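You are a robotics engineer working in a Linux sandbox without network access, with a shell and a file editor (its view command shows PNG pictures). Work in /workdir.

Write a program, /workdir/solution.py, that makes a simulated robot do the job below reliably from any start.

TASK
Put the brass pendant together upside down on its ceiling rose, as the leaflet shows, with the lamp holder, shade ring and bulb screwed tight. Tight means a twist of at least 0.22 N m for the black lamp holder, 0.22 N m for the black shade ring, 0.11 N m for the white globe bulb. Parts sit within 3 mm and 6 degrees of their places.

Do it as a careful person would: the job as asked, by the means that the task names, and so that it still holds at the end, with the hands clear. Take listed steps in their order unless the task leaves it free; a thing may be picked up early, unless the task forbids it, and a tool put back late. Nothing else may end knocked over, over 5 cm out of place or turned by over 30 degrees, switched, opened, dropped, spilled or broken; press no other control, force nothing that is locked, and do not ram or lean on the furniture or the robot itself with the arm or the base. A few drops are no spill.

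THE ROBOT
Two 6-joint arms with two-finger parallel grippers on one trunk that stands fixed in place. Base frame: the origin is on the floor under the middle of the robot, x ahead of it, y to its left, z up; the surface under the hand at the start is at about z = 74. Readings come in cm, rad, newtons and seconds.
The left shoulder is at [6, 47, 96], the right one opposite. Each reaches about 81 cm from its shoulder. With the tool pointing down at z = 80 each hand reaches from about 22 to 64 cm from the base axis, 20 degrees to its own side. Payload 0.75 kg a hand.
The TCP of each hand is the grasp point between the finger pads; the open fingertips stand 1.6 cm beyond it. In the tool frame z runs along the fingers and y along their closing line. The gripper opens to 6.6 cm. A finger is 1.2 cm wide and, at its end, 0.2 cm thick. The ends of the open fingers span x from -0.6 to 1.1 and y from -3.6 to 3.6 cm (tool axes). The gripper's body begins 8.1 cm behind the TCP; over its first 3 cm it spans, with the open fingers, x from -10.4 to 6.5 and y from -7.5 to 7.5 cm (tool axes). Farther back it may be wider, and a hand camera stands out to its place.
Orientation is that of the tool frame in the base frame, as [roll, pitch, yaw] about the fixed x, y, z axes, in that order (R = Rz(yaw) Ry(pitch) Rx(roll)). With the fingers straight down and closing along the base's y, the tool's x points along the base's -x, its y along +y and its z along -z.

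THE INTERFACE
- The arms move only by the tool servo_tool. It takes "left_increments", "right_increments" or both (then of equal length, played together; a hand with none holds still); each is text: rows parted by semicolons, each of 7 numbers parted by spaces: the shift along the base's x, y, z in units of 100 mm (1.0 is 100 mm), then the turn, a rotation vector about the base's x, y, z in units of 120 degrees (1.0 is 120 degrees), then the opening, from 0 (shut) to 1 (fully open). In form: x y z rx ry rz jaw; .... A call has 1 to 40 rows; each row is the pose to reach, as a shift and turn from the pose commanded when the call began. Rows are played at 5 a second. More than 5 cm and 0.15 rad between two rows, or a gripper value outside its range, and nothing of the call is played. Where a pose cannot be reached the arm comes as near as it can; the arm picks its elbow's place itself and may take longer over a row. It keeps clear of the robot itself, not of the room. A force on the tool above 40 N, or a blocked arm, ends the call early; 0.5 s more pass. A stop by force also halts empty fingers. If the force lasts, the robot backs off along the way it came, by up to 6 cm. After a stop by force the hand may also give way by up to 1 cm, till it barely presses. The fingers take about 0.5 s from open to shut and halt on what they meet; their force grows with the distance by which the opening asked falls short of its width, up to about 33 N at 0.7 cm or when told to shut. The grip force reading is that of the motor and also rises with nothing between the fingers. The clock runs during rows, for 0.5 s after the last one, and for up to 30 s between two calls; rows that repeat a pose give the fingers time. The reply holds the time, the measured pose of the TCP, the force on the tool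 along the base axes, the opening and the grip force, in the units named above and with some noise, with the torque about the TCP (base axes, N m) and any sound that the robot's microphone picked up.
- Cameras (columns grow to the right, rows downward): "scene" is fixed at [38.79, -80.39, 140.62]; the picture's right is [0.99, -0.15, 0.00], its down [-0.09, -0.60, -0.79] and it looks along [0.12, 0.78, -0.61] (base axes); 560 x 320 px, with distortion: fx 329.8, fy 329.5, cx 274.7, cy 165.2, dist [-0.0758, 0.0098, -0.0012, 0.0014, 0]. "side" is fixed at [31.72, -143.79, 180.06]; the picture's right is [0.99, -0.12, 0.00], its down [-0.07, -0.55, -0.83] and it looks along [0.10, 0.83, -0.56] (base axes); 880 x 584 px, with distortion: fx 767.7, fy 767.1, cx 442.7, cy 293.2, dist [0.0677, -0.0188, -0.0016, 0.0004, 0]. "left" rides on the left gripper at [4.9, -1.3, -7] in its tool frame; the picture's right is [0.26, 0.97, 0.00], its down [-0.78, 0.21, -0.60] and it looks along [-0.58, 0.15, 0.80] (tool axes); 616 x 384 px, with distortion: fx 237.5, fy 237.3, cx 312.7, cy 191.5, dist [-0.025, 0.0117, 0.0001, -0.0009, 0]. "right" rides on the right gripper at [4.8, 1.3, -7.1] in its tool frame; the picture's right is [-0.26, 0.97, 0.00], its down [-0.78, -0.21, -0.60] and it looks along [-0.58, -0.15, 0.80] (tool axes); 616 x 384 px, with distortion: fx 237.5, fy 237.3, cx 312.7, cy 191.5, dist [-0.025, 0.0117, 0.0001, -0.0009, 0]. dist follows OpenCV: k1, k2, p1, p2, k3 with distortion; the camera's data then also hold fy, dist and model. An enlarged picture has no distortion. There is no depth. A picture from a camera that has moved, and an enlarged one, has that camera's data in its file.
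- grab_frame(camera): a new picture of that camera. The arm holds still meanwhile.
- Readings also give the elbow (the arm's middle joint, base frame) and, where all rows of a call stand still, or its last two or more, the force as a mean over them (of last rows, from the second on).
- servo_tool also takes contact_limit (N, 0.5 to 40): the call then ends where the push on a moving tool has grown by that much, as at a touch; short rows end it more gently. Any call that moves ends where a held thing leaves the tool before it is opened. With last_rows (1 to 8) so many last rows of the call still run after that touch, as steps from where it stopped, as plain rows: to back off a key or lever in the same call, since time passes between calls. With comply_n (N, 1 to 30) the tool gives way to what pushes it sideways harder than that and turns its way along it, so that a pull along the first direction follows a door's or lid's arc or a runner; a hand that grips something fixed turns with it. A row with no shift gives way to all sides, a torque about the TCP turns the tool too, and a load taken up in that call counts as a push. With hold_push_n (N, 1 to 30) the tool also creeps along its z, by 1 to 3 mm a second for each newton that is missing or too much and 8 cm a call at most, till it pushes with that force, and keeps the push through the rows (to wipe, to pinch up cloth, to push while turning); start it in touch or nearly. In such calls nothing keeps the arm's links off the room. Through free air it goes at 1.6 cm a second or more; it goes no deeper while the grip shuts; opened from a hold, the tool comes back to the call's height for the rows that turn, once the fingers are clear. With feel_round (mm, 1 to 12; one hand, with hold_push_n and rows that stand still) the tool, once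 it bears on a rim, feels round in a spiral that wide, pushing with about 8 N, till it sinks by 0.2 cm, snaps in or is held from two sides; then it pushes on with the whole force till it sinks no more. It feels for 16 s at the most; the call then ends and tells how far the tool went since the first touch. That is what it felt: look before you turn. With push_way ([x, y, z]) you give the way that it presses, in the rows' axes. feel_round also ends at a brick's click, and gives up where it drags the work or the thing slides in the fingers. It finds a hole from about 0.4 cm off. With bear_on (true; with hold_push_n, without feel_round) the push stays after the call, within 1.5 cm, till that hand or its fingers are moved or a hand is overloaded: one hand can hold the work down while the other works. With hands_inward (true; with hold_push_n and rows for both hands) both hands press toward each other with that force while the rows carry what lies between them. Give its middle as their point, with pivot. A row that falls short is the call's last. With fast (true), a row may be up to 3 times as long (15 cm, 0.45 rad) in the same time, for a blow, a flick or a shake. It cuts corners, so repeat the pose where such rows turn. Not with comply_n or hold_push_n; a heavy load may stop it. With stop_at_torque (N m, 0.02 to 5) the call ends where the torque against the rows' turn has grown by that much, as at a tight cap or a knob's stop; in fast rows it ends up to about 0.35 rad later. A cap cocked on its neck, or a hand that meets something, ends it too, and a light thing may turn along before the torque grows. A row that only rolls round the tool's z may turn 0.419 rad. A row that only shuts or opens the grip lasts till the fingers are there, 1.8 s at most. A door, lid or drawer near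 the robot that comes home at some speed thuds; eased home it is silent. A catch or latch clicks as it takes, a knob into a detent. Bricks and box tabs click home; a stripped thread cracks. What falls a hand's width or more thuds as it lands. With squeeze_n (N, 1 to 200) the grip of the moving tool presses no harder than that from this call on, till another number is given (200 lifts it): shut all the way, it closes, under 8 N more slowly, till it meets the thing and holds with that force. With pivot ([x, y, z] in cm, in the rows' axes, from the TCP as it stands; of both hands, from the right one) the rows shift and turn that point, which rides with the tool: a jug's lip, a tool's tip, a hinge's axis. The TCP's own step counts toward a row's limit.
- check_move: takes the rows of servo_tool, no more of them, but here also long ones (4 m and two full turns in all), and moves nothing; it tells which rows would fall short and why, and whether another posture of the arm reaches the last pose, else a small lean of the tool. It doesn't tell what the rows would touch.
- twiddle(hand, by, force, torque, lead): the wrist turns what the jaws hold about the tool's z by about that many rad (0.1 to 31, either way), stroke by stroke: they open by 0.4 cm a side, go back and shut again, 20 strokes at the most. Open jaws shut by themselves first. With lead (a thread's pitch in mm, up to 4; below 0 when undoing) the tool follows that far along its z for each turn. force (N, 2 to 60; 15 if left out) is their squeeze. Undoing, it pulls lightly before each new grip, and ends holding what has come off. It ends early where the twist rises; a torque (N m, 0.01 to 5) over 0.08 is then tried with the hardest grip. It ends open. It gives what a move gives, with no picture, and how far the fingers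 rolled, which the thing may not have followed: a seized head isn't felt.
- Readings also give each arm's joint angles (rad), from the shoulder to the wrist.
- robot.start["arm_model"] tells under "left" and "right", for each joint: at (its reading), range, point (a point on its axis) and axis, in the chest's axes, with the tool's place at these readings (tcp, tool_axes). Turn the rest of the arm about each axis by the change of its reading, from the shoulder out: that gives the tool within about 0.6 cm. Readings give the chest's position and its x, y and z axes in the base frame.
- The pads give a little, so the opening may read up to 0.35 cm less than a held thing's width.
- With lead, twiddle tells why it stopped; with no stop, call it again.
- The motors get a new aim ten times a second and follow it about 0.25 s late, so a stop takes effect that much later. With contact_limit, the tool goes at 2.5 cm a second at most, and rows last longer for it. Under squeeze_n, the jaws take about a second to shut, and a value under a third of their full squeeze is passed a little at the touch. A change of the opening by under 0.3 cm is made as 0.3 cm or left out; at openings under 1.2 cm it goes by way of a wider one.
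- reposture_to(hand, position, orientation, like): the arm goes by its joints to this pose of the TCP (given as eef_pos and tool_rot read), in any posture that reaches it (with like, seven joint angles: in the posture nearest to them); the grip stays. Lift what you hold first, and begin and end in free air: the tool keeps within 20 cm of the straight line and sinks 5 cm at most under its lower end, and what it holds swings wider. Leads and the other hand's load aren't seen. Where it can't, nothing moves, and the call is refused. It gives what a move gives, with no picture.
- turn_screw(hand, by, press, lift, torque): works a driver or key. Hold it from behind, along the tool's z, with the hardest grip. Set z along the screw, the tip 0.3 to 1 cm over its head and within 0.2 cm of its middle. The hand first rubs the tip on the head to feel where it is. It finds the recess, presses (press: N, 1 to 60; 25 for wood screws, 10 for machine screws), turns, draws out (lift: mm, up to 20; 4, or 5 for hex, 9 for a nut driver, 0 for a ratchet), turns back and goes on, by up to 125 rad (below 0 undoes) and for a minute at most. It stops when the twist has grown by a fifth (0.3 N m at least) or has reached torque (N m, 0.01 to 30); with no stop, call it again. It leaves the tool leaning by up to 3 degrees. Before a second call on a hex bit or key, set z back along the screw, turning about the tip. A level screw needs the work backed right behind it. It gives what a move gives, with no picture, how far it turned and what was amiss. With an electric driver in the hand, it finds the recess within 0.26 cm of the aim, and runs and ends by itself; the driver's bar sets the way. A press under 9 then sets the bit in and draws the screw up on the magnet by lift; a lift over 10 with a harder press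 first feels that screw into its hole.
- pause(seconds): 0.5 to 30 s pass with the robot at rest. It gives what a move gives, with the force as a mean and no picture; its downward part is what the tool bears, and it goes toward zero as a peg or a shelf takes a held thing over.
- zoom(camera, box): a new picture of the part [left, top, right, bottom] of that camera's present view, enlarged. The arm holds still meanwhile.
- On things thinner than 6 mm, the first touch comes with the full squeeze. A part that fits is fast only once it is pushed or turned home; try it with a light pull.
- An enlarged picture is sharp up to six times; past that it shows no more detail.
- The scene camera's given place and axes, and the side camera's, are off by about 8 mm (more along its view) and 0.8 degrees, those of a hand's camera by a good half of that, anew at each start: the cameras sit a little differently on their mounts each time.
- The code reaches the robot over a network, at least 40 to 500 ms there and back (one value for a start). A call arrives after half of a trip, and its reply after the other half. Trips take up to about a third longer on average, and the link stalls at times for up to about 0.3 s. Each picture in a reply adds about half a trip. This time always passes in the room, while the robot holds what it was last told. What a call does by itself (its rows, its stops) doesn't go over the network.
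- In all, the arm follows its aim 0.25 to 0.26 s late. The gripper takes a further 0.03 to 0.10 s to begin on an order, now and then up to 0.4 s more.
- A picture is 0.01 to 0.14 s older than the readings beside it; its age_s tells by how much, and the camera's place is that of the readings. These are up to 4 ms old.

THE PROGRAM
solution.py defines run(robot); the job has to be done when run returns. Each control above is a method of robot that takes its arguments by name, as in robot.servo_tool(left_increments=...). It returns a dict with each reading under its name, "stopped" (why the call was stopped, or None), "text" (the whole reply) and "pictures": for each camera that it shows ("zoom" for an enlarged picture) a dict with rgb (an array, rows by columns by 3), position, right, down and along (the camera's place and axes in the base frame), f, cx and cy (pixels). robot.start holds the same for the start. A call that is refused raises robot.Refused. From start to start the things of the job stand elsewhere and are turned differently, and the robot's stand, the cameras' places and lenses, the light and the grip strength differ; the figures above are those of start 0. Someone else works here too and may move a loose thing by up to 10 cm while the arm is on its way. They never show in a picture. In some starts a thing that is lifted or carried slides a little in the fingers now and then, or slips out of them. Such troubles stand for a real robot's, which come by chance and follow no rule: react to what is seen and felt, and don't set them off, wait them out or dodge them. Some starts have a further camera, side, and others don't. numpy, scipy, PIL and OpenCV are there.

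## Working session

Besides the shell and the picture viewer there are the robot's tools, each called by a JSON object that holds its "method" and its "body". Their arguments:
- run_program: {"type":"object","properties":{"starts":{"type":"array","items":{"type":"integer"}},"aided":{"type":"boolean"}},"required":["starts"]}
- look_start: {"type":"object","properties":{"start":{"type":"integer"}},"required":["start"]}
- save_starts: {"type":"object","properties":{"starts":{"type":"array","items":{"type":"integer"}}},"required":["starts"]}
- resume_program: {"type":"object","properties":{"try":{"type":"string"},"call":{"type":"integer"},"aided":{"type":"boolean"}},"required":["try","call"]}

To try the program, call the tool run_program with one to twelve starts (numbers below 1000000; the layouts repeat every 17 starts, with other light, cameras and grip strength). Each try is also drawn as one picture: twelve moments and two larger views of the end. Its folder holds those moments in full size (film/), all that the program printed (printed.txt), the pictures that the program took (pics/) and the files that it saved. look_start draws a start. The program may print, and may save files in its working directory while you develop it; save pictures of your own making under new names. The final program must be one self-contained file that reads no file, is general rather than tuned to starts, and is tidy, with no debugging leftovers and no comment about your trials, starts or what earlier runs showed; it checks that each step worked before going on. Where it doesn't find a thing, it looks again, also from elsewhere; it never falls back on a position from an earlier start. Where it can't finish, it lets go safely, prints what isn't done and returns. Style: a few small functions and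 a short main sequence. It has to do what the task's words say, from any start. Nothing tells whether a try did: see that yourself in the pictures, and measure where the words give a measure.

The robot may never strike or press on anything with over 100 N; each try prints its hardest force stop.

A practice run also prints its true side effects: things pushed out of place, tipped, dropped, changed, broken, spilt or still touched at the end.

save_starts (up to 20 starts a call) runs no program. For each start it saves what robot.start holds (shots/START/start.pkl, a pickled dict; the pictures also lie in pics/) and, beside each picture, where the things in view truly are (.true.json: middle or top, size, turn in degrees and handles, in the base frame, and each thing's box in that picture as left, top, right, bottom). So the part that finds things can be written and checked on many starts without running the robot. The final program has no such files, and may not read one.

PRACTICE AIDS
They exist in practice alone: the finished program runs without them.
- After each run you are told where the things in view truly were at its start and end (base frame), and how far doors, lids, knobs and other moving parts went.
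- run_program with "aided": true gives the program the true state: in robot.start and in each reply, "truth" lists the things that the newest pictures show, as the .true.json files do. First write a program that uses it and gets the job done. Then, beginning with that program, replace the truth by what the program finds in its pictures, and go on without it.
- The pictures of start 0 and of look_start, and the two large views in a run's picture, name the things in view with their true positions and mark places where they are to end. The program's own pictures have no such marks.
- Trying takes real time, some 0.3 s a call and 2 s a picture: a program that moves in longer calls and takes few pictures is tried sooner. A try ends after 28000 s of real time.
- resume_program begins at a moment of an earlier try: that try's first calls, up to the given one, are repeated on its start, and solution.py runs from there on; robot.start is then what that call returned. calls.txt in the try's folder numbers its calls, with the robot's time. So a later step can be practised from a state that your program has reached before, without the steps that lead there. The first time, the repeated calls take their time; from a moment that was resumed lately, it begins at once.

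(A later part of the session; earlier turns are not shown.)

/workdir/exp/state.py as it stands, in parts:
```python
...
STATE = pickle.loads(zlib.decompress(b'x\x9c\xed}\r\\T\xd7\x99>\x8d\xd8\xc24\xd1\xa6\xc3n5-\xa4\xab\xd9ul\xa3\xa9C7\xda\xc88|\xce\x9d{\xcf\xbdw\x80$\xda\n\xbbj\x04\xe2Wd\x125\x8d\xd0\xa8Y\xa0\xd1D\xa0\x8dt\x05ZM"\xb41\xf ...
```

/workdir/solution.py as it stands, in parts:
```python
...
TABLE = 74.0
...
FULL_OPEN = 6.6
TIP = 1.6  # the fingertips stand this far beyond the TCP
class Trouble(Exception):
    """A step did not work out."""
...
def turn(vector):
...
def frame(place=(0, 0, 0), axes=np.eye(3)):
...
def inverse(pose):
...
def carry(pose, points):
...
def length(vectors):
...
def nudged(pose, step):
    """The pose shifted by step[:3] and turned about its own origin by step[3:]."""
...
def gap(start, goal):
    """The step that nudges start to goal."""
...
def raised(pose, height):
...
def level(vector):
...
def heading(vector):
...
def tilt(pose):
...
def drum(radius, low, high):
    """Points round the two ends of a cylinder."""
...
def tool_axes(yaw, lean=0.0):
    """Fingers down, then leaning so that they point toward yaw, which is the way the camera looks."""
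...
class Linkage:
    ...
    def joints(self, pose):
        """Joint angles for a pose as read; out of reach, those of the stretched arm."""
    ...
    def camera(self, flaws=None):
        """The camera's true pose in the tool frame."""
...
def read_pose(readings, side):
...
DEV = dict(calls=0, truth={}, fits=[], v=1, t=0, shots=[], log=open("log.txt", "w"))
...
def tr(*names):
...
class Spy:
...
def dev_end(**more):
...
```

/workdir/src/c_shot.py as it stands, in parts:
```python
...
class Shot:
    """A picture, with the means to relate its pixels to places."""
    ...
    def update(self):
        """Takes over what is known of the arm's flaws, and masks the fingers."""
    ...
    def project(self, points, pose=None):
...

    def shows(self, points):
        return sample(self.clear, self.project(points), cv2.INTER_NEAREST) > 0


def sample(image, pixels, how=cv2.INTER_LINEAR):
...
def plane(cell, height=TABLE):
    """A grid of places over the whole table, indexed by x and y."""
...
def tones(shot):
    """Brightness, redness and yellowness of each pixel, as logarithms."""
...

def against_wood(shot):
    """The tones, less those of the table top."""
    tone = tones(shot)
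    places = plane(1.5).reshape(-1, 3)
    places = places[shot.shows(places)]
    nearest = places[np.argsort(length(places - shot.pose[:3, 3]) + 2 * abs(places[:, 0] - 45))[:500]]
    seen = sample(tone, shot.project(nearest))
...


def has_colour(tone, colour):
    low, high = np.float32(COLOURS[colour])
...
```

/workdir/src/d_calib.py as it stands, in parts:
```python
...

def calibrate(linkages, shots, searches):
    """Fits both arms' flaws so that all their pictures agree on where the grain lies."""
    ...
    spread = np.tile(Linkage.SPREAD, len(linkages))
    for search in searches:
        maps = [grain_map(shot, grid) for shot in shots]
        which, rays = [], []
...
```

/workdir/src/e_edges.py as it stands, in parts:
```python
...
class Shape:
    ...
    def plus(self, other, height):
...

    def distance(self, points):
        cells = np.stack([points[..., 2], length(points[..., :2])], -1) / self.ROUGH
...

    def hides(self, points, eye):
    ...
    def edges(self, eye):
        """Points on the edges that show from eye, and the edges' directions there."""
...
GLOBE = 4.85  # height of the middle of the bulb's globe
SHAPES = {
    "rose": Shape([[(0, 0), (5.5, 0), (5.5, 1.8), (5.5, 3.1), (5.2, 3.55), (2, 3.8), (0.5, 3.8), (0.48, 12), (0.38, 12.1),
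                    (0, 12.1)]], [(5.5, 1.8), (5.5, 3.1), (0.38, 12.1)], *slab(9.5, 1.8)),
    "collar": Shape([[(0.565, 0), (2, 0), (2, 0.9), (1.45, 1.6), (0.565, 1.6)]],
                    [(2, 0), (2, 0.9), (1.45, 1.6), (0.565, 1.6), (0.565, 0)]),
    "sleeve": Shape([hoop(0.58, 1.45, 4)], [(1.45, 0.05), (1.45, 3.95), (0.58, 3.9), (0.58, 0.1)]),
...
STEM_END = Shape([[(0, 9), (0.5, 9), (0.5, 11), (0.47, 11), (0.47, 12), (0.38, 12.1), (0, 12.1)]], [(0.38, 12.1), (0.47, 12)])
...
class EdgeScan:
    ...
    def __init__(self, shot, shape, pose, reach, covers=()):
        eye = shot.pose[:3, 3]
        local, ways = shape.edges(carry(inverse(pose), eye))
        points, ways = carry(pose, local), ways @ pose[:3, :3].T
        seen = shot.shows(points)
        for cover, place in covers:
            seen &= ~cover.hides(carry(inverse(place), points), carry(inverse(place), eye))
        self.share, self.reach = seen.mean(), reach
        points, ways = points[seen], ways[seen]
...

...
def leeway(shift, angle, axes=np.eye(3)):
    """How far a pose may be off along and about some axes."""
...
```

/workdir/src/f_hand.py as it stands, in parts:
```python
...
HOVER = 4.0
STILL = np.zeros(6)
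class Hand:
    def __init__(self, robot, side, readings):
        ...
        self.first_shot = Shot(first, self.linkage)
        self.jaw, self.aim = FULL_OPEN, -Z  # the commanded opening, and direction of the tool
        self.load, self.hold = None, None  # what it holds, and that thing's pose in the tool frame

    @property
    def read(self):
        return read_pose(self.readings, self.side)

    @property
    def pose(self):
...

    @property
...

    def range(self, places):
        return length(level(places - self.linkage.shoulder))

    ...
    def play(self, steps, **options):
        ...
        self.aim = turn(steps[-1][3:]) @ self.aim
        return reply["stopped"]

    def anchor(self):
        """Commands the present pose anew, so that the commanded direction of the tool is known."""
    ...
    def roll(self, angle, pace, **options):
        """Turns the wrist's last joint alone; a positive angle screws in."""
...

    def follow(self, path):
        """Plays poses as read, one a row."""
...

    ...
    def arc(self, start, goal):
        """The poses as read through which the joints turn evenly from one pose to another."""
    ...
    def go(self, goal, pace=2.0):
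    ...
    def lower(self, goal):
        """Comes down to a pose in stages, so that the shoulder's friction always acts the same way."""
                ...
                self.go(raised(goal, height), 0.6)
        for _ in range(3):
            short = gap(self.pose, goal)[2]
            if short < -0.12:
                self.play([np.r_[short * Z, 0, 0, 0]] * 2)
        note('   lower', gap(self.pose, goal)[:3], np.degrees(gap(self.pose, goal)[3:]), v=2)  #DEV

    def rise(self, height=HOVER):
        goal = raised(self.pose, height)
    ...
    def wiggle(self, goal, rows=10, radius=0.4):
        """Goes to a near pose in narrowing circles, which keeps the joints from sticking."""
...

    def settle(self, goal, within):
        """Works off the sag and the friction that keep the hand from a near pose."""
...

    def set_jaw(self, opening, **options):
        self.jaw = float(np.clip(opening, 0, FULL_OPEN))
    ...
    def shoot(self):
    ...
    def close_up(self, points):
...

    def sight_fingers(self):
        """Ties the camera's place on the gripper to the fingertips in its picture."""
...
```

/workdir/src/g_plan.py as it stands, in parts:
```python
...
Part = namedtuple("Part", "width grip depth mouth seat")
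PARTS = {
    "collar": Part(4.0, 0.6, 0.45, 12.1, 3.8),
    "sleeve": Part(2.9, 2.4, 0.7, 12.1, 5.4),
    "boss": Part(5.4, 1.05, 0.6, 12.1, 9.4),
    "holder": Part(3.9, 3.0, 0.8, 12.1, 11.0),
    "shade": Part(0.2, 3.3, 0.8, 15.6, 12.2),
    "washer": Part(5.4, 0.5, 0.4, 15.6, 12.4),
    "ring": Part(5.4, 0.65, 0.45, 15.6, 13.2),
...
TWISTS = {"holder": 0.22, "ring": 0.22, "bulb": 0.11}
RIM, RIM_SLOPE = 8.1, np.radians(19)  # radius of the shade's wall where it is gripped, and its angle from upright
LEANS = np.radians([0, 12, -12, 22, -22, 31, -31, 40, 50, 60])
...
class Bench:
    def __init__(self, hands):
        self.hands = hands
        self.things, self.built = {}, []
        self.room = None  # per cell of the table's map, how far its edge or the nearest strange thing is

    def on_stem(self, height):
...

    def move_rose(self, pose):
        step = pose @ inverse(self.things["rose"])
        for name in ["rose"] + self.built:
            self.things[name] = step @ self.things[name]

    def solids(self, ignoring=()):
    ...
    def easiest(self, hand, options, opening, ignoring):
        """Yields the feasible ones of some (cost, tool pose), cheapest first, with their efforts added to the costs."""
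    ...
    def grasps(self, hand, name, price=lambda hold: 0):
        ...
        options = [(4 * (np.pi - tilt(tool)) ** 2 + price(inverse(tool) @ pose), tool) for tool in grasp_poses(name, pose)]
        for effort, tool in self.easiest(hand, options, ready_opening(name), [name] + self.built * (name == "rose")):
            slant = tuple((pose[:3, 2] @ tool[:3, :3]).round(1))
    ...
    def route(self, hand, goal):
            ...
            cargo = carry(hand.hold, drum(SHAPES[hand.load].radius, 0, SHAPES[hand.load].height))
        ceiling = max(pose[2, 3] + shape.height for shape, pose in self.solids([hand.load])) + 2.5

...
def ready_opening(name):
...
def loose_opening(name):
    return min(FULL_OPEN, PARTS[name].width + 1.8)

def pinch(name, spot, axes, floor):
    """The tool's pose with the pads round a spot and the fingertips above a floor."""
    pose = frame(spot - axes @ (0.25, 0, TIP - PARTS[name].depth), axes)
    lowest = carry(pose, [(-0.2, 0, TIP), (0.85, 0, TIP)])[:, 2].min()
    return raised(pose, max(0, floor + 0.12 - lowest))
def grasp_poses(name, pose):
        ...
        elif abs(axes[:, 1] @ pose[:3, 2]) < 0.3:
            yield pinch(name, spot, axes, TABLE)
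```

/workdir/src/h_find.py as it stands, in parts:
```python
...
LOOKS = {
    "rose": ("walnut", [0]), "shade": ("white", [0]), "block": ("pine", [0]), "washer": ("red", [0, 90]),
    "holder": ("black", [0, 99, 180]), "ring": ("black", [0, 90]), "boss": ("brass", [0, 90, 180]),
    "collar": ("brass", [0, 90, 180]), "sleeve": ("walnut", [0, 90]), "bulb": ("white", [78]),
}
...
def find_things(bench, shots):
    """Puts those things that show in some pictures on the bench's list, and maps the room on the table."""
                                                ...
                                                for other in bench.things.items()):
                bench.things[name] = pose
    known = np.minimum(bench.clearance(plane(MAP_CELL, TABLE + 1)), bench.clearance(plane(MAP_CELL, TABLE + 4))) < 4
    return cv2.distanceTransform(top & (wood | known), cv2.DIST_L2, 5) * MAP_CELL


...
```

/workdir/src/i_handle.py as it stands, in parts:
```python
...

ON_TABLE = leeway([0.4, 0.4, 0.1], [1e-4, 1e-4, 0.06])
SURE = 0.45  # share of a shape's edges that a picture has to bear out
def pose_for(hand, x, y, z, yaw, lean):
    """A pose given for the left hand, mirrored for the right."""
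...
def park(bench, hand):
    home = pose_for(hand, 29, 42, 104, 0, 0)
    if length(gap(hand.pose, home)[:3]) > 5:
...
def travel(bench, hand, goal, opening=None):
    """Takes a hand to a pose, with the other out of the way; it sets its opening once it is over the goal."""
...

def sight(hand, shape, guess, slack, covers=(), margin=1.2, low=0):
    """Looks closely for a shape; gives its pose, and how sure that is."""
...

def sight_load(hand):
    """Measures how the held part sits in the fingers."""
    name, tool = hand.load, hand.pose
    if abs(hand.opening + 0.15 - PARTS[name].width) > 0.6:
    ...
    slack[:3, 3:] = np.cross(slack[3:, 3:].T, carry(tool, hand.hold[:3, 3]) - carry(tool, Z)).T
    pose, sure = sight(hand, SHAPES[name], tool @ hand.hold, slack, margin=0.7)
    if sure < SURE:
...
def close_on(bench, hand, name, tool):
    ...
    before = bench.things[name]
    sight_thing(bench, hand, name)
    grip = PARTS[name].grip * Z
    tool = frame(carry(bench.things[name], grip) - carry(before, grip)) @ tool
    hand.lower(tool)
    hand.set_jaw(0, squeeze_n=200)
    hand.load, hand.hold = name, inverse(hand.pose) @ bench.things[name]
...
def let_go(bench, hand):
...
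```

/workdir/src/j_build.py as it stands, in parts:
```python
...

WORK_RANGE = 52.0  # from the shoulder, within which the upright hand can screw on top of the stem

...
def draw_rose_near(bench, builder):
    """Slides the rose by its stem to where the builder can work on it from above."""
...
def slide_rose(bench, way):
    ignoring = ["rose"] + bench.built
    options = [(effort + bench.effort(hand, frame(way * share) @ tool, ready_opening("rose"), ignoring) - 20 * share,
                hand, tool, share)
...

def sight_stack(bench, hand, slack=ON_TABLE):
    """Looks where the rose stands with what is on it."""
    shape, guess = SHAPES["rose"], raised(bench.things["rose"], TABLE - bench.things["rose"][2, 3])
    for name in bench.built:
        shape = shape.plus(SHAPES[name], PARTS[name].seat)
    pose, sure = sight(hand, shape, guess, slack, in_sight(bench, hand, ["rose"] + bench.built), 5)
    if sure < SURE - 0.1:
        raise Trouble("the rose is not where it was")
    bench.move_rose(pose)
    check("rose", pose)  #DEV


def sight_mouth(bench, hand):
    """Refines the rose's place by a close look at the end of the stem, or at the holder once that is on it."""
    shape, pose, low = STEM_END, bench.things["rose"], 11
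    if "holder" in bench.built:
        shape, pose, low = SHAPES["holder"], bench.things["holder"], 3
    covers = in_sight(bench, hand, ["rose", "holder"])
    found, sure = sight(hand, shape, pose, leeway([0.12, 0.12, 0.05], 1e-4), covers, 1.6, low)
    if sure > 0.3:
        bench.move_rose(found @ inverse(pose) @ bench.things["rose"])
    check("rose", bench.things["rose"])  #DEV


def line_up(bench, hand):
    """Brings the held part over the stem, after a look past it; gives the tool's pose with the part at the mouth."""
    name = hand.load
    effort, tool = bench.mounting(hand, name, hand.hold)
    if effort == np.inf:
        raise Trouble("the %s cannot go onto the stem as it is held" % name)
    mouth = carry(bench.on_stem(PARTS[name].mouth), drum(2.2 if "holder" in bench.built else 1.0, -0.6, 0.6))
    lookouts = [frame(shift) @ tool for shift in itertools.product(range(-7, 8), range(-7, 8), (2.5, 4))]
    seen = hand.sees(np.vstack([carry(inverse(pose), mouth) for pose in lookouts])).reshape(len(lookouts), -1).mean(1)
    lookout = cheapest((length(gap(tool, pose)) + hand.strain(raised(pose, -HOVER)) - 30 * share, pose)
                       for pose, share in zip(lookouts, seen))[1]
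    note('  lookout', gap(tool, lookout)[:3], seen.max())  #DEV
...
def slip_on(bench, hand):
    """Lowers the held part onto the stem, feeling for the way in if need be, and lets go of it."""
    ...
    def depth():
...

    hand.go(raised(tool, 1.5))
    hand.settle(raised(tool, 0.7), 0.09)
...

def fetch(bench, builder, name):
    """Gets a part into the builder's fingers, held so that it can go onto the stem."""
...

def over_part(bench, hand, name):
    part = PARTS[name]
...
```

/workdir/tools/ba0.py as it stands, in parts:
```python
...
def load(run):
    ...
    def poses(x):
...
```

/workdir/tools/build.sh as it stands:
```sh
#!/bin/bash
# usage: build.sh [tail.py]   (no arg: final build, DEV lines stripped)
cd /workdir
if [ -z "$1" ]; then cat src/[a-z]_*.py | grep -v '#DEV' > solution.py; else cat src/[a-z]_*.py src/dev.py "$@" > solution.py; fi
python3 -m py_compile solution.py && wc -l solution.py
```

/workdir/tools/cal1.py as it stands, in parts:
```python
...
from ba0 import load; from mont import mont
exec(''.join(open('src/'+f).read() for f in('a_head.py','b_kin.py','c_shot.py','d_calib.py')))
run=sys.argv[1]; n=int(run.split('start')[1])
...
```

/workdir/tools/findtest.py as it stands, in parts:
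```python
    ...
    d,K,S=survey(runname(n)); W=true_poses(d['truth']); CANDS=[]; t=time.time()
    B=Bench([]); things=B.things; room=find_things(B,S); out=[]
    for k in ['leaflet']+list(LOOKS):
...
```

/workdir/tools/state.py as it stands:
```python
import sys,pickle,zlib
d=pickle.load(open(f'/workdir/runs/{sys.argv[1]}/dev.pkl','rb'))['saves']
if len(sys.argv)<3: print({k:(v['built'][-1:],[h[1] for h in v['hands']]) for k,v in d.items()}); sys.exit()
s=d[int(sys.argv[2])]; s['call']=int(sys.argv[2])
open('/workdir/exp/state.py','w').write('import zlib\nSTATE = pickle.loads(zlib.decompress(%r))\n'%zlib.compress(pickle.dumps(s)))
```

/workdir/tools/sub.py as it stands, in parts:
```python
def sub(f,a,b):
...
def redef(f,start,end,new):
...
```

```bash
cd /workdir && cp -r src tmp/src_ctx3 && python3 - <<'E'
exec(open('/workdir/tools/sub.py').read())
# ---- pictures
redef('c_shot.py','def against_wood','def has_colour','''def wood_tone(shot):
    """The tones of the table top near the camera."""
    places = plane(1.5).reshape(-1, 3)
    places = places[shot.shows(places)]
    nearest = places[np.argsort(length(places - shot.pose[:3, 3]) + 2 * abs(places[:, 0] - 45))[:500]]
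    seen = sample(tones(shot), shot.project(nearest))
    woody = seen[(seen[:, 1] > 0.02) & (seen[:, 1] + seen[:, 2] > 0.16) & (seen[:, 2] < 0.5) & (seen[:, 0] > 4.3)]
    return np.median(woody, 0) if len(woody) > 20 else np.float32([5.0, 0.12, 0.19])


def against_wood(shot):
    return tones(shot) - wood_tone(shot)


''')
sub('e_edges.py','''    def distance(self, points):''','''    def core(self):
        """Points well inside the first body."""
        middle = self.bodies[0].mean(0)
        return np.vstack([drum(radius, height, height)[::4] for radius, height in (self.bodies[0] + middle) / 2])

    def distance(self, points):''')
sub('e_edges.py','''        eye = shot.pose[:3, 3]
        local, ways = shape.edges(carry(inverse(pose), eye))
        points, ways = carry(pose, local), ways @ pose[:3, :3].T
        seen = shot.shows(points)
        for cover, place in covers:
            seen &= ~cover.hides(carry(inverse(place), points), carry(inverse(place), eye))
''','''        local, ways = shape.edges(carry(inverse(pose), shot.pose[:3, 3]))
        points, ways = carry(pose, local), ways @ pose[:3, :3].T
        seen = shot.shows(points, covers)
''')
sub('c_shot.py','''    def shows(self, points):
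        return sample(self.clear, self.project(points), cv2.INTER_NEAREST) > 0
''','''    def shows(self, points, covers=()):
        seen = sample(self.clear, self.project(points), cv2.INTER_NEAREST) > 0
        for shape, pose in covers:
            seen &= ~shape.hides(carry(inverse(pose), points), carry(inverse(pose), self.pose[:3, 3]))
        return seen
''')
# ---- hand
sub('f_hand.py','''        self.jaw, self.aim =''','''        self.wood = wood_tone(self.first_shot)
        self.jaw, self.aim =''')
sub('f_hand.py','''    def range(self, places):''','''    @property
    def wrist_roll(self):
        return self.linkage.joints(self.read)[5]

    def range(self, places):''')
sub('f_hand.py','''        return reply["stopped"]

    def anchor''','''        if self.load and "left the tool" in (reply["stopped"] or ""):
            name, self.load = self.load, None
            raise Trouble("the %s slipped out of the fingers" % name)
        return reply["stopped"]

    def nudge(self, shift, turning=(0, 0, 0)):
        self.play([np.r_[shift, turning]] * 2)

    def anchor''')
sub('f_hand.py','''    def follow(self, path):''','''    def twist(self, readings=1):
        """The torque against screwing in, as a mean of so many readings."""
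        moments = [self.readings] + [self.robot.pause(seconds=0.5) for _ in range(readings - 1)]
        note('   twist', [moment[self.side + "_moment"][2] for moment in moments], self.wrist_roll, v=2)  #DEV
        return np.mean([moment[self.side + "_moment"][2] for moment in moments])

    def follow(self, path):''')
redef('f_hand.py','        for _ in range(3):\n            short','    def rise','''        for _ in range(3):
            short = gap(self.pose, goal)[2]
            if short < -0.12:
                self.nudge(short * Z)
        note('   lower', gap(self.pose, goal)[:3], np.degrees(gap(self.pose, goal)[3:]), v=2)  #DEV

''')
redef('f_hand.py','    def settle','    def set_jaw','''    def centre(self, goal, within):
        """Works off the friction that keeps the hand from standing right over a near pose."""
        for _ in range(4):
            goal = raised(goal, self.pose[2, 3] - goal[2, 3])
            miss = gap(self.pose, goal)
            note('   settle', miss[:3], np.degrees(miss[3:]), goal[2, 3], v=2)  #DEV
            if length(miss * [1, 1, 0, 5, 5, 1]) < within:
                break
            self.wiggle(goal)

''')
sub('f_hand.py','''    def sight_fingers''','''    def colour_share(self, shot, points, colour, covers):
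        """The share of some points that have a colour in a picture; none, if most are out of its sight."""
        seen = shot.shows(points, covers)
        if seen.mean() < 0.25:
            return 0.0
        return has_colour(sample(tones(shot) - self.wood, shot.project(points[seen])), colour).mean()

    def sight_fingers''')
# ---- plan
redef('g_plan.py','    "washer": Part','RIM, RIM_SLOPE','''    "washer": Part(5.4, 0.5, 0.4, 15.6, 12.45),
    "ring": Part(5.4, 0.65, 0.45, 15.6, 13.25),
    "bulb": Part(4.5, GLOBE, 1.1, 15.6, 13.9),
    "rose": Part(1.0, 5.4, 0.8, None, None),
}
ORDER = list(PARTS)[:-1]
# The twist that counts as tight (N m), the advance in a turn, and how far over its seat the thread begins.
Thread = namedtuple("Thread", "twist pitch run")
THREADS = {"holder": Thread(0.22, 0.1, 0.4), "ring": Thread(0.22, 0.2, 0.6), "bulb": Thread(0.11, 0.3, 0.6)}
''')
sub('g_plan.py','''        self.things, self.built = {}, []
''','''        self.things, self.built = {}, []
        self.turned, self.tight = dict.fromkeys(THREADS, 0.0), []
''')
sub('g_plan.py','''    def move_rose''','''    def seat(self, name):
        """How high over the table a part sits on the stem, as far as it has been screwed down."""
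        if name not in THREADS or name in self.tight:
            return PARTS[name].seat
        return PARTS[name].seat + max(0, THREADS[name].run - THREADS[name].pitch * self.turned[name] / (2 * np.pi))

    def stack(self):
        shape = SHAPES["rose"]
        for name in self.built:
            shape = shape.plus(SHAPES[name], self.seat(name))
        return shape

    def ceiling(self, ignoring=()):
        return max([TABLE + SHAPES["rose"].height] + [pose[2, 3] + shape.height for shape, pose in self.solids(ignoring)])

    def move_rose''')
sub('g_plan.py','''        step = pose @ inverse(self.things["rose"])
        for name in ["rose"] + self.built:
            self.things[name] = step @ self.things[name]
''','''        self.things["rose"] = pose
        self.things.update({name: self.on_stem(self.seat(name)) for name in self.built})
''')
sub('g_plan.py','''max(pose[2, 3] + shape.height for shape, pose in self.solids([hand.load])) + 2.5''','''self.ceiling([hand.load]) + 2.5''')
sub('g_plan.py','''self.easiest(hand, options, ready_opening(name), [name] +''','''self.easiest(hand, options, loose_opening(name), [name] +''')
sub('g_plan.py','PARTS[name].width + 1.8','PARTS[name].width + 1.6')
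sub('g_plan.py','''            yield pinch(name, spot, axes, TABLE)''','''            for sideways in (0, -0.3, 0.3) if name == "bulb" else (0,):
                yield pinch(name, spot, turn(sideways * pose[:3, 2]) @ axes, TABLE)''')
sub('g_plan.py','''    lowest = carry(pose, [(-0.2, 0, TIP), (0.85, 0, TIP)])[:, 2].min()''','''    lowest = carry(pose, [(x, side * loose_opening(name) / 2, TIP) for x in (-0.2, 0.85) for side in (-1, 1)])[:, 2].min()''')
# ---- find
sub('h_find.py','''                bench.things[name] = pose
    known''','''                bench.things[name] = pose
        if "rose" in bench.things:
            bench.move_rose(bench.things["rose"])
    known''')
sub('h_find.py','    return cv2.distanceTransform(top','    bench.room = cv2.distanceTransform(top')
# ---- handle
redef('i_handle.py','def sight(hand','def sight_load','''def look_at(hand, shape, pose, margin=1.2, low=0):
    return hand.close_up(carry(pose, drum(shape.radius + margin, low - margin / 2, shape.height + margin / 2)))


def in_sight(bench, hand, ignoring):
    """The solids that may hide something from a hand's camera."""
    return bench.solids(ignoring + [hand.load]) + ([(SHAPES[hand.load], hand.pose @ hand.hold)] if hand.load else [])


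def glance(bench, hand):
    """Makes sure that no bare wood shows where a thing near the hand should be."""
    shot = hand.shoot()
    for name in set(bench.things) & set(PARTS) - {hand.load, *bench.built}:
        core = carry(bench.things[name], SHAPES[name].core())
        if length(core.mean(0) - shot.pose[:3, 3]) < 32 and hand.colour_share(shot, core, "wood", []) > 0.85:
            raise Trouble("the %s has been moved" % name)


def sight_thing(bench, hand, name):
    if name == "rose":
        return sight_stack(bench, hand)
    shape, guess = SHAPES[name], bench.things[name]
    pose, sure = fit([look_at(hand, shape, guess)], shape, guess, ON_TABLE, in_sight(bench, hand, [name]))
    if sure < SURE:
        raise Trouble("the %s is not where it should be" % name)
    bench.things[name] = pose
    check(name, pose)  #DEV


''')
sub('i_handle.py','''sight(hand, SHAPES[name], tool @ hand.hold, slack, margin=0.7)''','''fit([look_at(hand, SHAPES[name], tool @ hand.hold, 0.7)], SHAPES[name], tool @ hand.hold, slack)''')
sub('i_handle.py','''    sight_thing(bench, hand, name)
    grip = PARTS[name].grip * Z
    tool = frame(carry(bench.things[name], grip) - carry(before, grip)) @ tool
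    hand.lower(tool)
''','''    glance(bench, hand)
    sight_thing(bench, hand, name)
    hand.jaw = loose_opening(name)
    hand.lower(bench.things[name] @ inverse(before) @ tool)
''')
sub('i_handle.py','''HOVER))
    sight_load(hand)
''','''HOVER))
    glance(bench, hand)
    sight_load(hand)
''')
# ---- build
redef('j_build.py','def sight_stack','def line_up','''def sight_stack(bench, hand, slack=ON_TABLE):
    """Looks where the rose stands with what is on it."""
    shape, guess = bench.stack(), raised(bench.things["rose"], TABLE - bench.things["rose"][2, 3])
    pose, sure = fit([look_at(hand, shape, guess, 5)], shape, guess, slack, in_sight(bench, hand, ["rose"] + bench.built))
    if sure < SURE - 0.1:
        raise Trouble("the rose is not where it was")
    bench.move_rose(pose)
    check("rose", pose)  #DEV


def sight_mouth(bench, hand):
    """Refines the rose's place by a close look at the end of the stem, or at the holder once that is on it."""
    shape, pose, low = STEM_END, bench.things["rose"], 11
    if "holder" in bench.built:
        shape, pose, low = SHAPES["holder"], bench.things["holder"], 3
    covers = in_sight(bench, hand, ["rose", "holder"])
    found, sure = fit([look_at(hand, shape, pose, 1.6, low)], shape, pose, leeway([0.12, 0.12, 0.05], 1e-4), covers)
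    if sure > 0.3:
        bench.move_rose(found @ inverse(pose) @ bench.things["rose"])
    check("rose", bench.things["rose"])  #DEV


def sight_seated(bench, hand, name):
    """Makes sure that a part sits squarely at its place on the stem; gives its pose."""
    shape, seat, covers = SHAPES[name], bench.on_stem(bench.seat(name)), in_sight(bench, hand, [name])
    shot = look_at(hand, shape, seat)
    pose, sure = fit([shot], shape, seat, leeway(0.2, 0.02), covers)
    coloured = hand.colour_share(shot, carry(pose, shape.core()), LOOKS[name][0], covers)
    note('  seated', name, sure, coloured, gap(seat, pose)[:3], np.degrees(tilt(pose))); check(name, pose)  #DEV
    if sure < SURE - 0.1 or coloured < 0.3 or abs(gap(seat, pose)[2]) > 0.45 or tilt(pose) > 0.15:
        raise Trouble("the %s does not sit on the stem" % name)
    return pose


''')
redef('j_build.py','    hand.go(raised(tool, 1.5))','def fetch','''    hand.go(raised(tool, 2.2))
    hand.lower(raised(tool, 1.0))
    hand.centre(tool, 0.09)
    depth(); side(tool)  #DEV
    hand.wiggle(raised(tool, -1.0), 20, 0.13)
    if depth() < 0.45 and name != "shade":
        hand.play([STILL] * 3, hold_push_n=5, feel_round=4, push_way=[0, 0, -1])
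    elif depth() < 0.45:
        hand.wiggle(raised(tool, -0.8), 20, 0.4)
    if depth() < 0.45:
        raise Trouble("the %s does not go on" % name)
    seated = raised(tool, bench.seat(name) - part.mouth + 0.15)
    if gap(hand.pose, seated)[2] < -0.2:
        hand.wiggle(seated, 8 + int(3 * length(gap(hand.pose, seated)[:3])), 0.25)
    depth()  #DEV
    let_go(bench, hand)
    side(tool)  #DEV
    add_to_stack(bench, hand, name)


def add_to_stack(bench, hand, name):
    bench.things[name] = sight_seated(bench, hand, name)
    bench.built.append(name)


''')
redef('j_build.py','def over_part',None,'''def over_stack(bench, hand, name):
    """Brings the open hand upright over a part's place on the stem."""
    top = max(bench.seat(name) + SHAPES[name].height, PARTS[name].mouth)
    spot = bench.on_stem(top + 1 + TIP)[:3, 3]
    travel(bench, hand, frame(spot, tool_axes(heading(spot - hand.linkage.shoulder))), FULL_OPEN)


def regrip(hand, spot, roll, squeeze):
    """Winds the open, upright hand to a roll of its wrist, and shuts it with the TCP at a spot."""
    hand.nudge(level(spot - hand.pose[:3, 3]), np.cross(Z, hand.pose[:3, 2]))
    hand.roll(roll - hand.wrist_roll, 0.4)
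    first = spot[2] - hand.pose[2, 3]
    if abs(first) > 0.25:
        for _ in range(8):
            if (spot[2] - hand.pose[2, 3]) * np.sign(first) > 0.12:
                hand.nudge(np.sign(first) * max(0.25, abs(spot[2] - hand.pose[2, 3])) * Z)
        hand.nudge(-np.sign(first) * SLACKEN * Z)
    note('  regrip', hand.pose[:3, 3] - spot, first, np.degrees(hand.pose[:2, 2]))  #DEV
    hand.set_jaw(0, squeeze_n=squeeze)


def tighten(hand, twist):
    """Twists in small steps till the wrist feels safely more than a twist; tells whether it came to that."""
    enough = 1.3 * twist + 0.07
    for _ in range(60):
        hand.roll(twist / 10, 1)
        if hand.twist() > enough and hand.twist(4) > enough:
            return True
    return False


def screw(bench, hand, name):
    """Runs a part down its thread in light strokes, and tightens it with a firm grip."""
    note('SCREW', name)  #DEV
    part, thread = PARTS[name], THREADS[name]
    over_stack(bench, hand, name)
    hand.anchor()
    axis = level(sight_seated(bench, hand, name)[:3, 3])

    def spot():
        return axis + (bench.on_stem(bench.seat(name))[2, 3] + part.grip + TIP - part.depth + 0.25) * Z

    def grip(squeeze):
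        regrip(hand, spot(), -STROKE / 2, squeeze)
        if abs(hand.opening + 0.15 - part.width) > 0.5:
            raise Trouble("the fingers miss the %s" % name)

    hand.lower(frame(spot() + 0.1 * Z, hand.pose[:3, :3]))
    hand.nudge(SLACKEN * Z)
    for _ in range(14):
        grip(35 * thread.twist)
        stopped = hand.roll(STROKE, 0.25, stop_at_torque=0.1)
        bench.turned[name] += hand.wrist_roll + STROKE / 2
        note('  stroke', bench.turned[name], hand.pose[:3, 3] - spot(), hand.twist(), tr(name))  #DEV
        hand.set_jaw(FULL_OPEN)
        if stopped:
            hand.anchor()
            grip(100 * thread.twist)
            if tighten(hand, thread.twist):
                break
            hand.set_jaw(FULL_OPEN)
    else:
        raise Trouble("the %s does not come tight" % name)
    note('  tight', tr(name, 'rose')); side(hand.pose)  #DEV
    hand.set_jaw(FULL_OPEN)
    hand.rise()
    bench.tight.append(name)
    sight_seated(bench, hand, name)


''')
sub('j_build.py','WORK_RANGE = 52.0','''STROKE = 5.0
SLACKEN = 0.35  # so much of a shift is taken back, lest the shoulder creep on while the wrist turns
WORK_RANGE = 52.0''')
s=open('src/j_build.py').read().replace('frame(way * share) @ tool, ready_opening("rose")','frame(way * share) @ tool, loose_opening("rose")'); open('src/j_build.py','w').write(s)
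open('src/k_main.py','w').write('''# ---------------------------------------------------------------- the job

# Where the left hand looks from, mirrored for the right: x, y, z, and yaw and lean in degrees.
SURVEY = [(30, 10, 103, 0, 0), (44, 10, 96, -35, 20), (44, 16, 99, -110, 0), (36, 22, 101, -165, 0), (52, 28, 98, 0, 0),
          (52, 36, 98, 140, 0), (42, 40, 91, 70, 0), (50, 40, 91, 0, 30), (42, 44, 91, -100, 0), (36, 32, 94, -60, -20), HOME]
ATTEMPTS = 12


def survey(bench, variant):
    """Pictures of the whole table from both hands; each variant takes them from somewhat other poses."""
    shots = []
    for hand, other in zip(bench.hands, bench.hands[::-1]):
        park(bench, other)
        for x, y, z, yaw, lean in SURVEY:
            pose = pose_for(hand, x, y + 2 * variant, max(z, bench.ceiling() + 5), yaw * (1 - 0.15 * variant), lean)
            path = hand.arc(hand.pose, pose)
            hand.follow(path + path[-1:] * 2)
            shots.append(hand.shoot())
        hand.wood = np.median([wood_tone(shot) for shot in shots[-len(SURVEY):]], 0)
    return shots


def look_round(bench, variant):
    """Finds everything anew; the first time it also learns where the hands truly are."""
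    shots = survey(bench, variant)
    if bench.room is None:
        linkages = [hand.linkage for hand in bench.hands]
        calibrate(linkages, shots, 44)
        for hand in bench.hands:
            hand.sight_fingers()
        calibrate(linkages, shots, 6)
    bench.things.clear()
    find_things(bench, shots)
    for name, pose in bench.things.items(): check(name, pose)  #DEV
    if "rose" not in bench.things:
        raise Trouble("the rose does not show")


def free_hands(bench):
    """Puts back what a hand still holds, and parks both."""
    for hand in bench.hands:
        if hand.load in ORDER and hand.opening > PARTS[hand.load].width / 2 - 0.2:
            tool = bench.things[hand.load] @ inverse(hand.hold)
            travel(bench, hand, raised(tool, HOVER))
            hand.lower(tool)
            let_go(bench, hand)
        elif hand.jaw == 0:
            hand.load = None
            hand.set_jaw(hand.opening + 1.6)
            hand.rise()
    for hand in bench.hands:
        park(bench, hand)
        hand.set_jaw(FULL_OPEN)


def build(bench):
    builder = min(bench.hands, key=lambda hand: hand.range(bench.things.get("shade", bench.things["rose"])[:3, 3]))
    draw_rose_near(bench, builder)
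    for name in ORDER:
        save(bench)  #DEV
        if name not in bench.things:
            bench.things[name] = bench.on_stem(bench.seat(name))
            over_stack(bench, builder, name)
            add_to_stack(bench, builder, name)
        if name not in bench.built:
            fetch(bench, builder, name)
            slip_on(bench, builder)
        if name in THREADS and name not in bench.tight:
            save(bench)  #DEV
            screw(bench, builder, name)


def attempt(step, *arguments):
    """Tells whether a step worked, and prints why not."""
    try:
        step(*arguments)
    except (Trouble, arguments[0].hands[0].robot.Refused) as trouble:
        print("Setback:", trouble)
        note('TROUBLE', trouble); DEV['troubles'].append(str(trouble)); save(arguments[0])  #DEV
        return False
    return True


def run(robot):
    readings = dict(robot.start)
    bench = Bench([Hand(robot, side, readings) for side in ("left", "right")])
    if adopt(bench) and attempt(build, bench): return free_hands(bench)  #DEV
    for count in range(ATTEMPTS):
        if attempt(free_hands, bench) and attempt(look_round, bench, count % 3) and attempt(build, bench):
            break
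        if len(DEV['troubles']) > 2 and len(set(DEV['troubles'][-3:])) == 1: break  #DEV
    attempt(free_hands, bench)
    undone = (["the %s is not on" % name for name in ORDER if name not in bench.built]
              + ["the %s is not tight" % name for name in THREADS if name not in bench.tight])
    print("Not done: " + ", ".join(undone) if undone else "The pendant is built and screwed tight.")
''')
sub('i_handle.py','pose_for(hand, 29, 42, 104, 0, 0)','pose_for(hand, *HOME)')
sub('i_handle.py','ON_TABLE = ','HOME = (29, 42, 104, 0, 0)\nON_TABLE = ')
# calibrate: one search per call
s=open('src/d_calib.py').read(); a=s.index('    for search in searches:\n'); head,body=s[:a],s[a:].split('\n',1)[1]
body='\n'.join(l[4:] if l.startswith('    ') else l for l in body.split('\n'))
open('src/d_calib.py','w').write(head.replace('shots, searches)','shots, search)')+body)
E
cat > exp/base.py <<'E'
CANDS = []; DEV.update(troubles=[], saves={})
def check(name, pose):
    t = DEV["truth"].get(name)
    c = carry(pose, SHAPES[name].height / 2 * Z)
    if t: note("    vs truth", name, c - t["centre"], "tilt %.1f/%s" % (np.degrees(tilt(pose)), t["tilt"]))
    else: note("    at", name, c, "tilt %.1f" % np.degrees(tilt(pose)))
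def side(pose, half=9):
    robot = DEV["robot"]; cam = DEV["cam"]
    if not cam or not globals().get("SIDE"): return
    s = Shot(dict(cam[1], rgb=np.zeros(cam[2], np.uint8))); uv = s.project(pose[:3, 3] - 2 * Z + drum(half, -half * .5, half * .5))
    lo, hi = np.clip(uv.min(0), 0, s.size - 30), np.clip(uv.max(0), 30, s.size)
    r = robot.zoom(camera=cam[0], box=[int(v) for v in (*lo, *hi)])
    cv2.imwrite("side_%04d.jpg" % DEV["calls"], np.asarray(r["pictures"]["zoom"]["rgb"], np.uint8)[..., ::-1])
def save(bench):
    hs = bench.hands
    st = dict(flaws=[h.linkage.flaws for h in hs], links=[(h.linkage.shoulder, h.linkage.mount) for h in hs], cam=DEV["cam"],
              bench=copy.deepcopy({k: v for k, v in vars(bench).items() if k not in ("hands", "room")}),
              room=None if bench.room is None else (bench.room * 10).clip(0, 255).astype(np.uint8), hands=[(h.jaw, h.load, h.hold, h.wood) for h in hs])
    DEV["saves"][DEV["calls"]] = st
    note("SAVED")
    return st
def adopt(bench):
    DEV["bench"] = bench
    if "STATE" not in globals(): return False
    st = STATE
    for h, f, l, o in zip(bench.hands, st["flaws"], st["links"], st["hands"]):
        h.linkage.flaws = f; h.linkage.shoulder, h.linkage.mount = l; h.jaw, h.load, h.hold, h.wood = o
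    vars(bench).update(st["bench"]); bench.room = st["room"] / 10
    if "EXPERIMENT" in globals(): EXPERIMENT(bench)
    return not globals().get("RELOOK")
_run = run
def run(robot):
    robot = DEV["robot"] = Spy(robot)
    if "STATE" in globals():
        DEV["cam"], DEV["calls"] = STATE["cam"], STATE["call"]
        for s in ("left", "right"): robot.start["pictures"].update(robot.grab_frame(camera=s)["pictures"])
        if "left_eef_pos" not in robot.start: robot.start.update({k: v for k, v in robot.pause(seconds=0.5).items() if k != "pictures"})
    else:
        c = "side" if "side" in robot.start["pictures"] else "scene"; d = robot.start["pictures"][c]
        DEV["cam"] = (c, {k: v for k, v in d.items() if k != "rgb"}, np.shape(d["rgb"]))
    try: _run(robot)
    except BaseException:
        import traceback; note(traceback.format_exc()[-900:], v=0)
    dev_end(**save(DEV["bench"]), saves=DEV["saves"])
E
cat > tools/plantest.py <<'E'
# dry-run of the planner on the found layouts, with a fake robot that goes where it is told
import sys,os,json,glob,pickle,time
os.chdir('/workdir/tmp')
exec(open('/workdir/solution.py').read())
V=len(sys.argv)>2
def note(*a,v=1):
    if V and v<2 or str(a[0]).strip() in('track',) and a[2] or (str(a[0]).strip()=='route' and max(a[1])<1.5): print('     ',*a)
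check=side=save=glance=look_at=lambda *a:None
def fit(shots,shape,guess,*a,**k): return guess,1.0
Hand.colour_share=lambda *a:1
class Fake:
    def __init__(s,st): s.start=st; s.r={k:v for k,v in st.items()}
    def servo_tool(s,**k):
        sd='left' if 'left_increments' in k else 'right'
        rows=np.array([[float(x) for x in r.split()] for r in k[sd+'_increments'].split(';')])
        P=[nudged(read_pose(s.r,sd),np.r_[v[:3]*10,v[3:6]*np.radians(120)]) for v in np.vstack([np.zeros(7),rows])]
        for a,b in zip(P,P[1:]):
            g=gap(a,b); assert length(g[:3])<5 and length(g[3:])<.15 and len(rows)<=40,g
        p=P[-1]; s.r[sd+'_eef_pos']=p[:3,3]; s.r[sd+'_tool_rot']=Rotation.from_matrix(p[:3,:3]).as_euler('xyz')
        s.r[sd+'_opening']=rows[-1,6]*6.6 or s.w; return s.r
_co=close_on
def close_on(bench,hand,name,tool):
    hand.robot.w=PARTS[name].width; print(' %s:%s%d'%(name[:4],hand.side[0].upper(),round(-np.degrees(np.arcsin(tool[2,0])))),end='',flush=True); _co(bench,hand,name,tool)
screw=over_stack
def case(n):
    st=pickle.load(open(f'/workdir/shots/{n%17}/start.pkl','rb'))
    robot=Fake(st); rd=dict(st); bench=Bench([Hand(robot,s,rd) for s in('left','right')])
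    bench.things,bench.room=pickle.load(open(f'found{17+n%17}.pkl','rb')); return bench
if __name__=='__main__':
  for n in eval(sys.argv[1]):
    bench=case(n); t=time.time(); print(n,sorted(set(SHAPES)-set(bench.things)) or '',end='')
    try: build(bench)
    except Trouble as e: print(' TROUBLE',e,end='')
    print('  %.0fs'%(time.time()-t),flush=True)
E
sed -i 's/room=find_things(B,S)/find_things(B,S); room=B.room/' tools/findtest.py
sed -i "s/v\['built'\]\[-1:\]/v['bench']['built'][-1:],v['bench']['tight'][-1:]/" tools/state.py
tools/build.sh exp/base.py
export OMP_NUM_THREADS=1; (python3 tools/findtest.py "range(17,25)" > tmp/a.txt &  python3 tools/findtest.py "range(25,34)" > tmp/b.txt; wait); cat tmp/a.txt tmp/b.txt | sed 's/ ros .* bul/ bul/'
(python3 tools/plantest.py "range(0,9)" > tmp/a.txt 2>&1 &  python3 tools/plantest.py "range(9,17)" > tmp/b.txt 2>&1; wait); cat tmp/a.txt tmp/b.txt
```

```text
1621 solution.py
17 leaf 0.45 [-0.52  0.46  0.02] bul 83,89/0/0 18s
18 leaf 0.47 [-0.15 -0.2   0.02] bul 82,88/0/0 E0.4 16s
19 leaf 0.49 [-0.56 -0.04  0.  ] bul 84,83/0/0 17s
20 leaf 0.46 [-0.36 -0.06  0.  ] bul 84,85/0/0 16s
21 leaf 0.46 [-0.63 -0.36  0.02] bul 85,91/0/0 20s
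22 leaf 0.47 [-0.17 -0.06 -0.02] bul 79,83/0/0 14s
23 leaf 0.46 [-0.08 -0.33  0.  ] bul 88,82/0/0 21s
24 leaf 0.49 [-0.45 -0.4   0.02] bul 77,79/0/0 14s
25 leaf 0.44 [-0.35 -0.1   0.02] bul 88,87/0/0 19s
26 leaf 0.46 [ 0.25 -0.27  0.02] bul 84,88/0/0 15s
27 leaf 0.47 [-0.38  0.13  0.  ] bul 85,88/0/0 15s
28 leaf 0.47 [-0.09  0.    0.02] bul 88,84/0/0 15s
29 leaf 0.46 [-0.17 -0.14  0.02] bul 79,66/0/54 16s
30 leaf 0.47 [0.3  0.14 0.03] bul 85,89/0/0 16s
31 leaf 0.45 [ 0.12 -0.12  0.02] bul 85,85/0/0 16s
32 leaf 0.47 [0.31 0.   0.02] bul 86,87/0/0 20s
33 leaf 0.44 [-0.47 -0.14  0.02] bul 84,83/0/0 17s
0         track [ 42.4 -11.4  74. ] ['washer']
 wash:R0 rose:R22 coll:L0 coll:R0 slee:L0 slee:R0 boss:R0 hold:L0 hold:R0 shad:R0 wash:R0 ring:R0 bulb:L0 bulb:R40  7s
1  coll:L0 coll:R0 slee:R22 boss:R22 hold:L0 hold:R0 shad:R0 wash:R0 ring:R0 bulb:L-17 bulb:R31  7s
2  coll:R12 slee:L22 slee:R0 boss:L50 boss:R0 hold:R0 shad:R0 wash:R0 ring:R0 bulb:L0 bulb:R31  5s
3  coll:L31 coll:R0 slee:R0 boss:R22 hold:R22 shad:R0 wash:R0 ring:R0 bulb:L0 bulb:R33  5s
4  coll:L31 coll:R0 slee:R12 boss:L0 boss:R0 hold:R22 shad:R0 wash:R0 ring:R0 bulb:L0 bulb:R31  6s
5         track [ 41.2 -10.2  74. ] ['washer']
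 wash:R0 rose:R22 coll:L12 coll:R0 slee:L12 slee:R0 boss:L0 boss:R0 hold:L0 hold:R0 shad:R0 wash:R-12 ring:R0 bulb:R29  7s
6  rose:R12 coll:L12 coll:R0 slee:R12 boss:R31 hold:L0 hold:R0 shad:R0 wash:R-12 ring:R0 bulb:L31 bulb:R31  6s
7         track [ 42.4 -11.4  74. ] ['washer']
 wash:R0 rose:R22 coll:L0 coll:R0 slee:R31 boss:L31 boss:R12 hold:L0 hold:R0 shad:R0 wash:R0 ring:R0 bulb:L26 bulb:R33  7s
8  rose:R12 coll:L0 coll:R0 slee:R31 boss:L-12 boss:R12 hold:L0 hold:R0 shad:R0 wash:R12 ring:R0 bulb:L4 bulb:R31  7s
9         track [40.   -9.   74.02] ['washer']
 wash:R0 rose:R12 coll:R12 slee:L12 slee:R0 boss:L0 boss:R12 hold:L12 hold:R0 shad:R0 wash:R0 ring:R0 bulb:L0 bulb:R31  8s
10         track [36.4  -6.6  74.01] ['sleeve']
 slee:R0 rose:R22 coll:L0 coll:R12 slee:R0 boss:L12 boss:R31 hold:R22 shad:R0 wash:R0 ring:R0 bulb:L0 bulb:R33  7s
11  rose:L12 coll:L22 coll:R22 slee:L22 slee:R12 boss:L0 boss:R22 hold:L0 hold:R22 shad:R0 wash:R0 ring:R0 TROUBLE no hand gets at the bulb  6s
12  rose:R0 coll:L0 coll:R12 slee:L0 slee:R12 boss:L0 boss:R12 hold:R31 shad:R0 wash:R0 ring:R0 bulb:L-12 bulb:R22  7s
13  coll:R22 slee:L22 slee:R0 boss:R22 hold:R12 shad:R0 wash:R0 ring:R-12 bulb:L0 bulb:R25  6s
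14         track [35.2  -5.4  74.02] ['sleeve']
 slee:L0 rose:R31 coll:L0 coll:R22 slee:R31 boss:L0 boss:R31 hold:L0 hold:R31 shad:R0 wash:R-12 ring:R0 bulb:L5 bulb:R20  7s
15  rose:R12 coll:L-22 coll:R12 slee:L22 slee:R12 boss:L0 boss:R12 hold:L0 hold:R12 shad:R0 wash:R0 ring:R-12 bulb:R40  7s
16         track [35.2  -5.4  74.01] ['boss', 'washer']
 boss:L0        track [35.2  -5.4  74.01] ['washer']
 wash:R0 rose:R22 coll:L0 coll:R22 slee:L0 slee:R22 boss:R22 hold:L12 hold:R12 shad:R0 wash:R0 ring:R0 bulb:L22 bulb:R31  8s
```

```bash
cd /workdir && echo "SIDE = True" > exp/side.py && tools/build.sh exp/base.py exp/side.py
```

```text
1622 solution.py
```

{"method": "run_program", "body": {"starts": [2], "aided": true}}

```text
start 2: the program ran to its end; ended at 1412 s after 853 calls; force stops 0; side effects: none; picture: runs/018_start2/film.png
truly, at the start (base frame, cm): pendant ceiling rose middle [50.2, -21.5, 80.0], turned -178.0 degrees; small brass collar middle [41.4, -1.9, 74.8], turned -153.0 degrees; walnut sleeve middle [61.2, 15.7, 76.0], turned 124.0 degrees; wide brass boss middle [61.8, 0.6, 74.8], turned -96.0 degrees; brass dome shade middle [51.1, -49.3, 76.1], turned 81.0 degrees; red heat washer middle [34.5, -31.7, 74.4], turned -105.0 degrees; black lamp holder middle [34.1, -16.6, 76.3], turned -78.0 degrees; black shade ring middle [36.4, -46.8, 74.6], turned -70.0 degrees; white globe bulb middle [38.9, 20.6, 76.0], turned 85.0 degrees; bulb block middle [52.0, 16.0, 75.0], turned -90.0 degrees
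truly, at the end (base frame, cm): pendant ceiling rose middle [49.9, -21.7, 80.0], turned 176.0 degrees; small brass collar middle [49.9, -21.6, 78.6], turned 168.0 degrees; walnut sleeve middle [49.9, -21.7, 81.4], turned 57.0 degrees; wide brass boss middle [50.0, -21.6, 84.2], turned 125.0 degrees; brass dome shade middle [49.9, -21.8, 88.3], turned 132.0 degrees; red heat washer middle [49.9, -21.7, 86.9], turned -42.0 degrees; black lamp holder middle [49.9, -21.7, 87.3], turned -117.0 degrees; black shade ring middle [49.9, -21.7, 87.9], turned 1.0 degrees; white globe bulb middle [49.9, -21.7, 91.4], turned 10.0 degrees
Setback: the boss slipped out of the fingers
Setback: the bulb does not sit in the fingers as it should
Setback: the bulb slipped out of the fingers
Setback: the bulb does not go on
The pendant is built and screwed tight.
```

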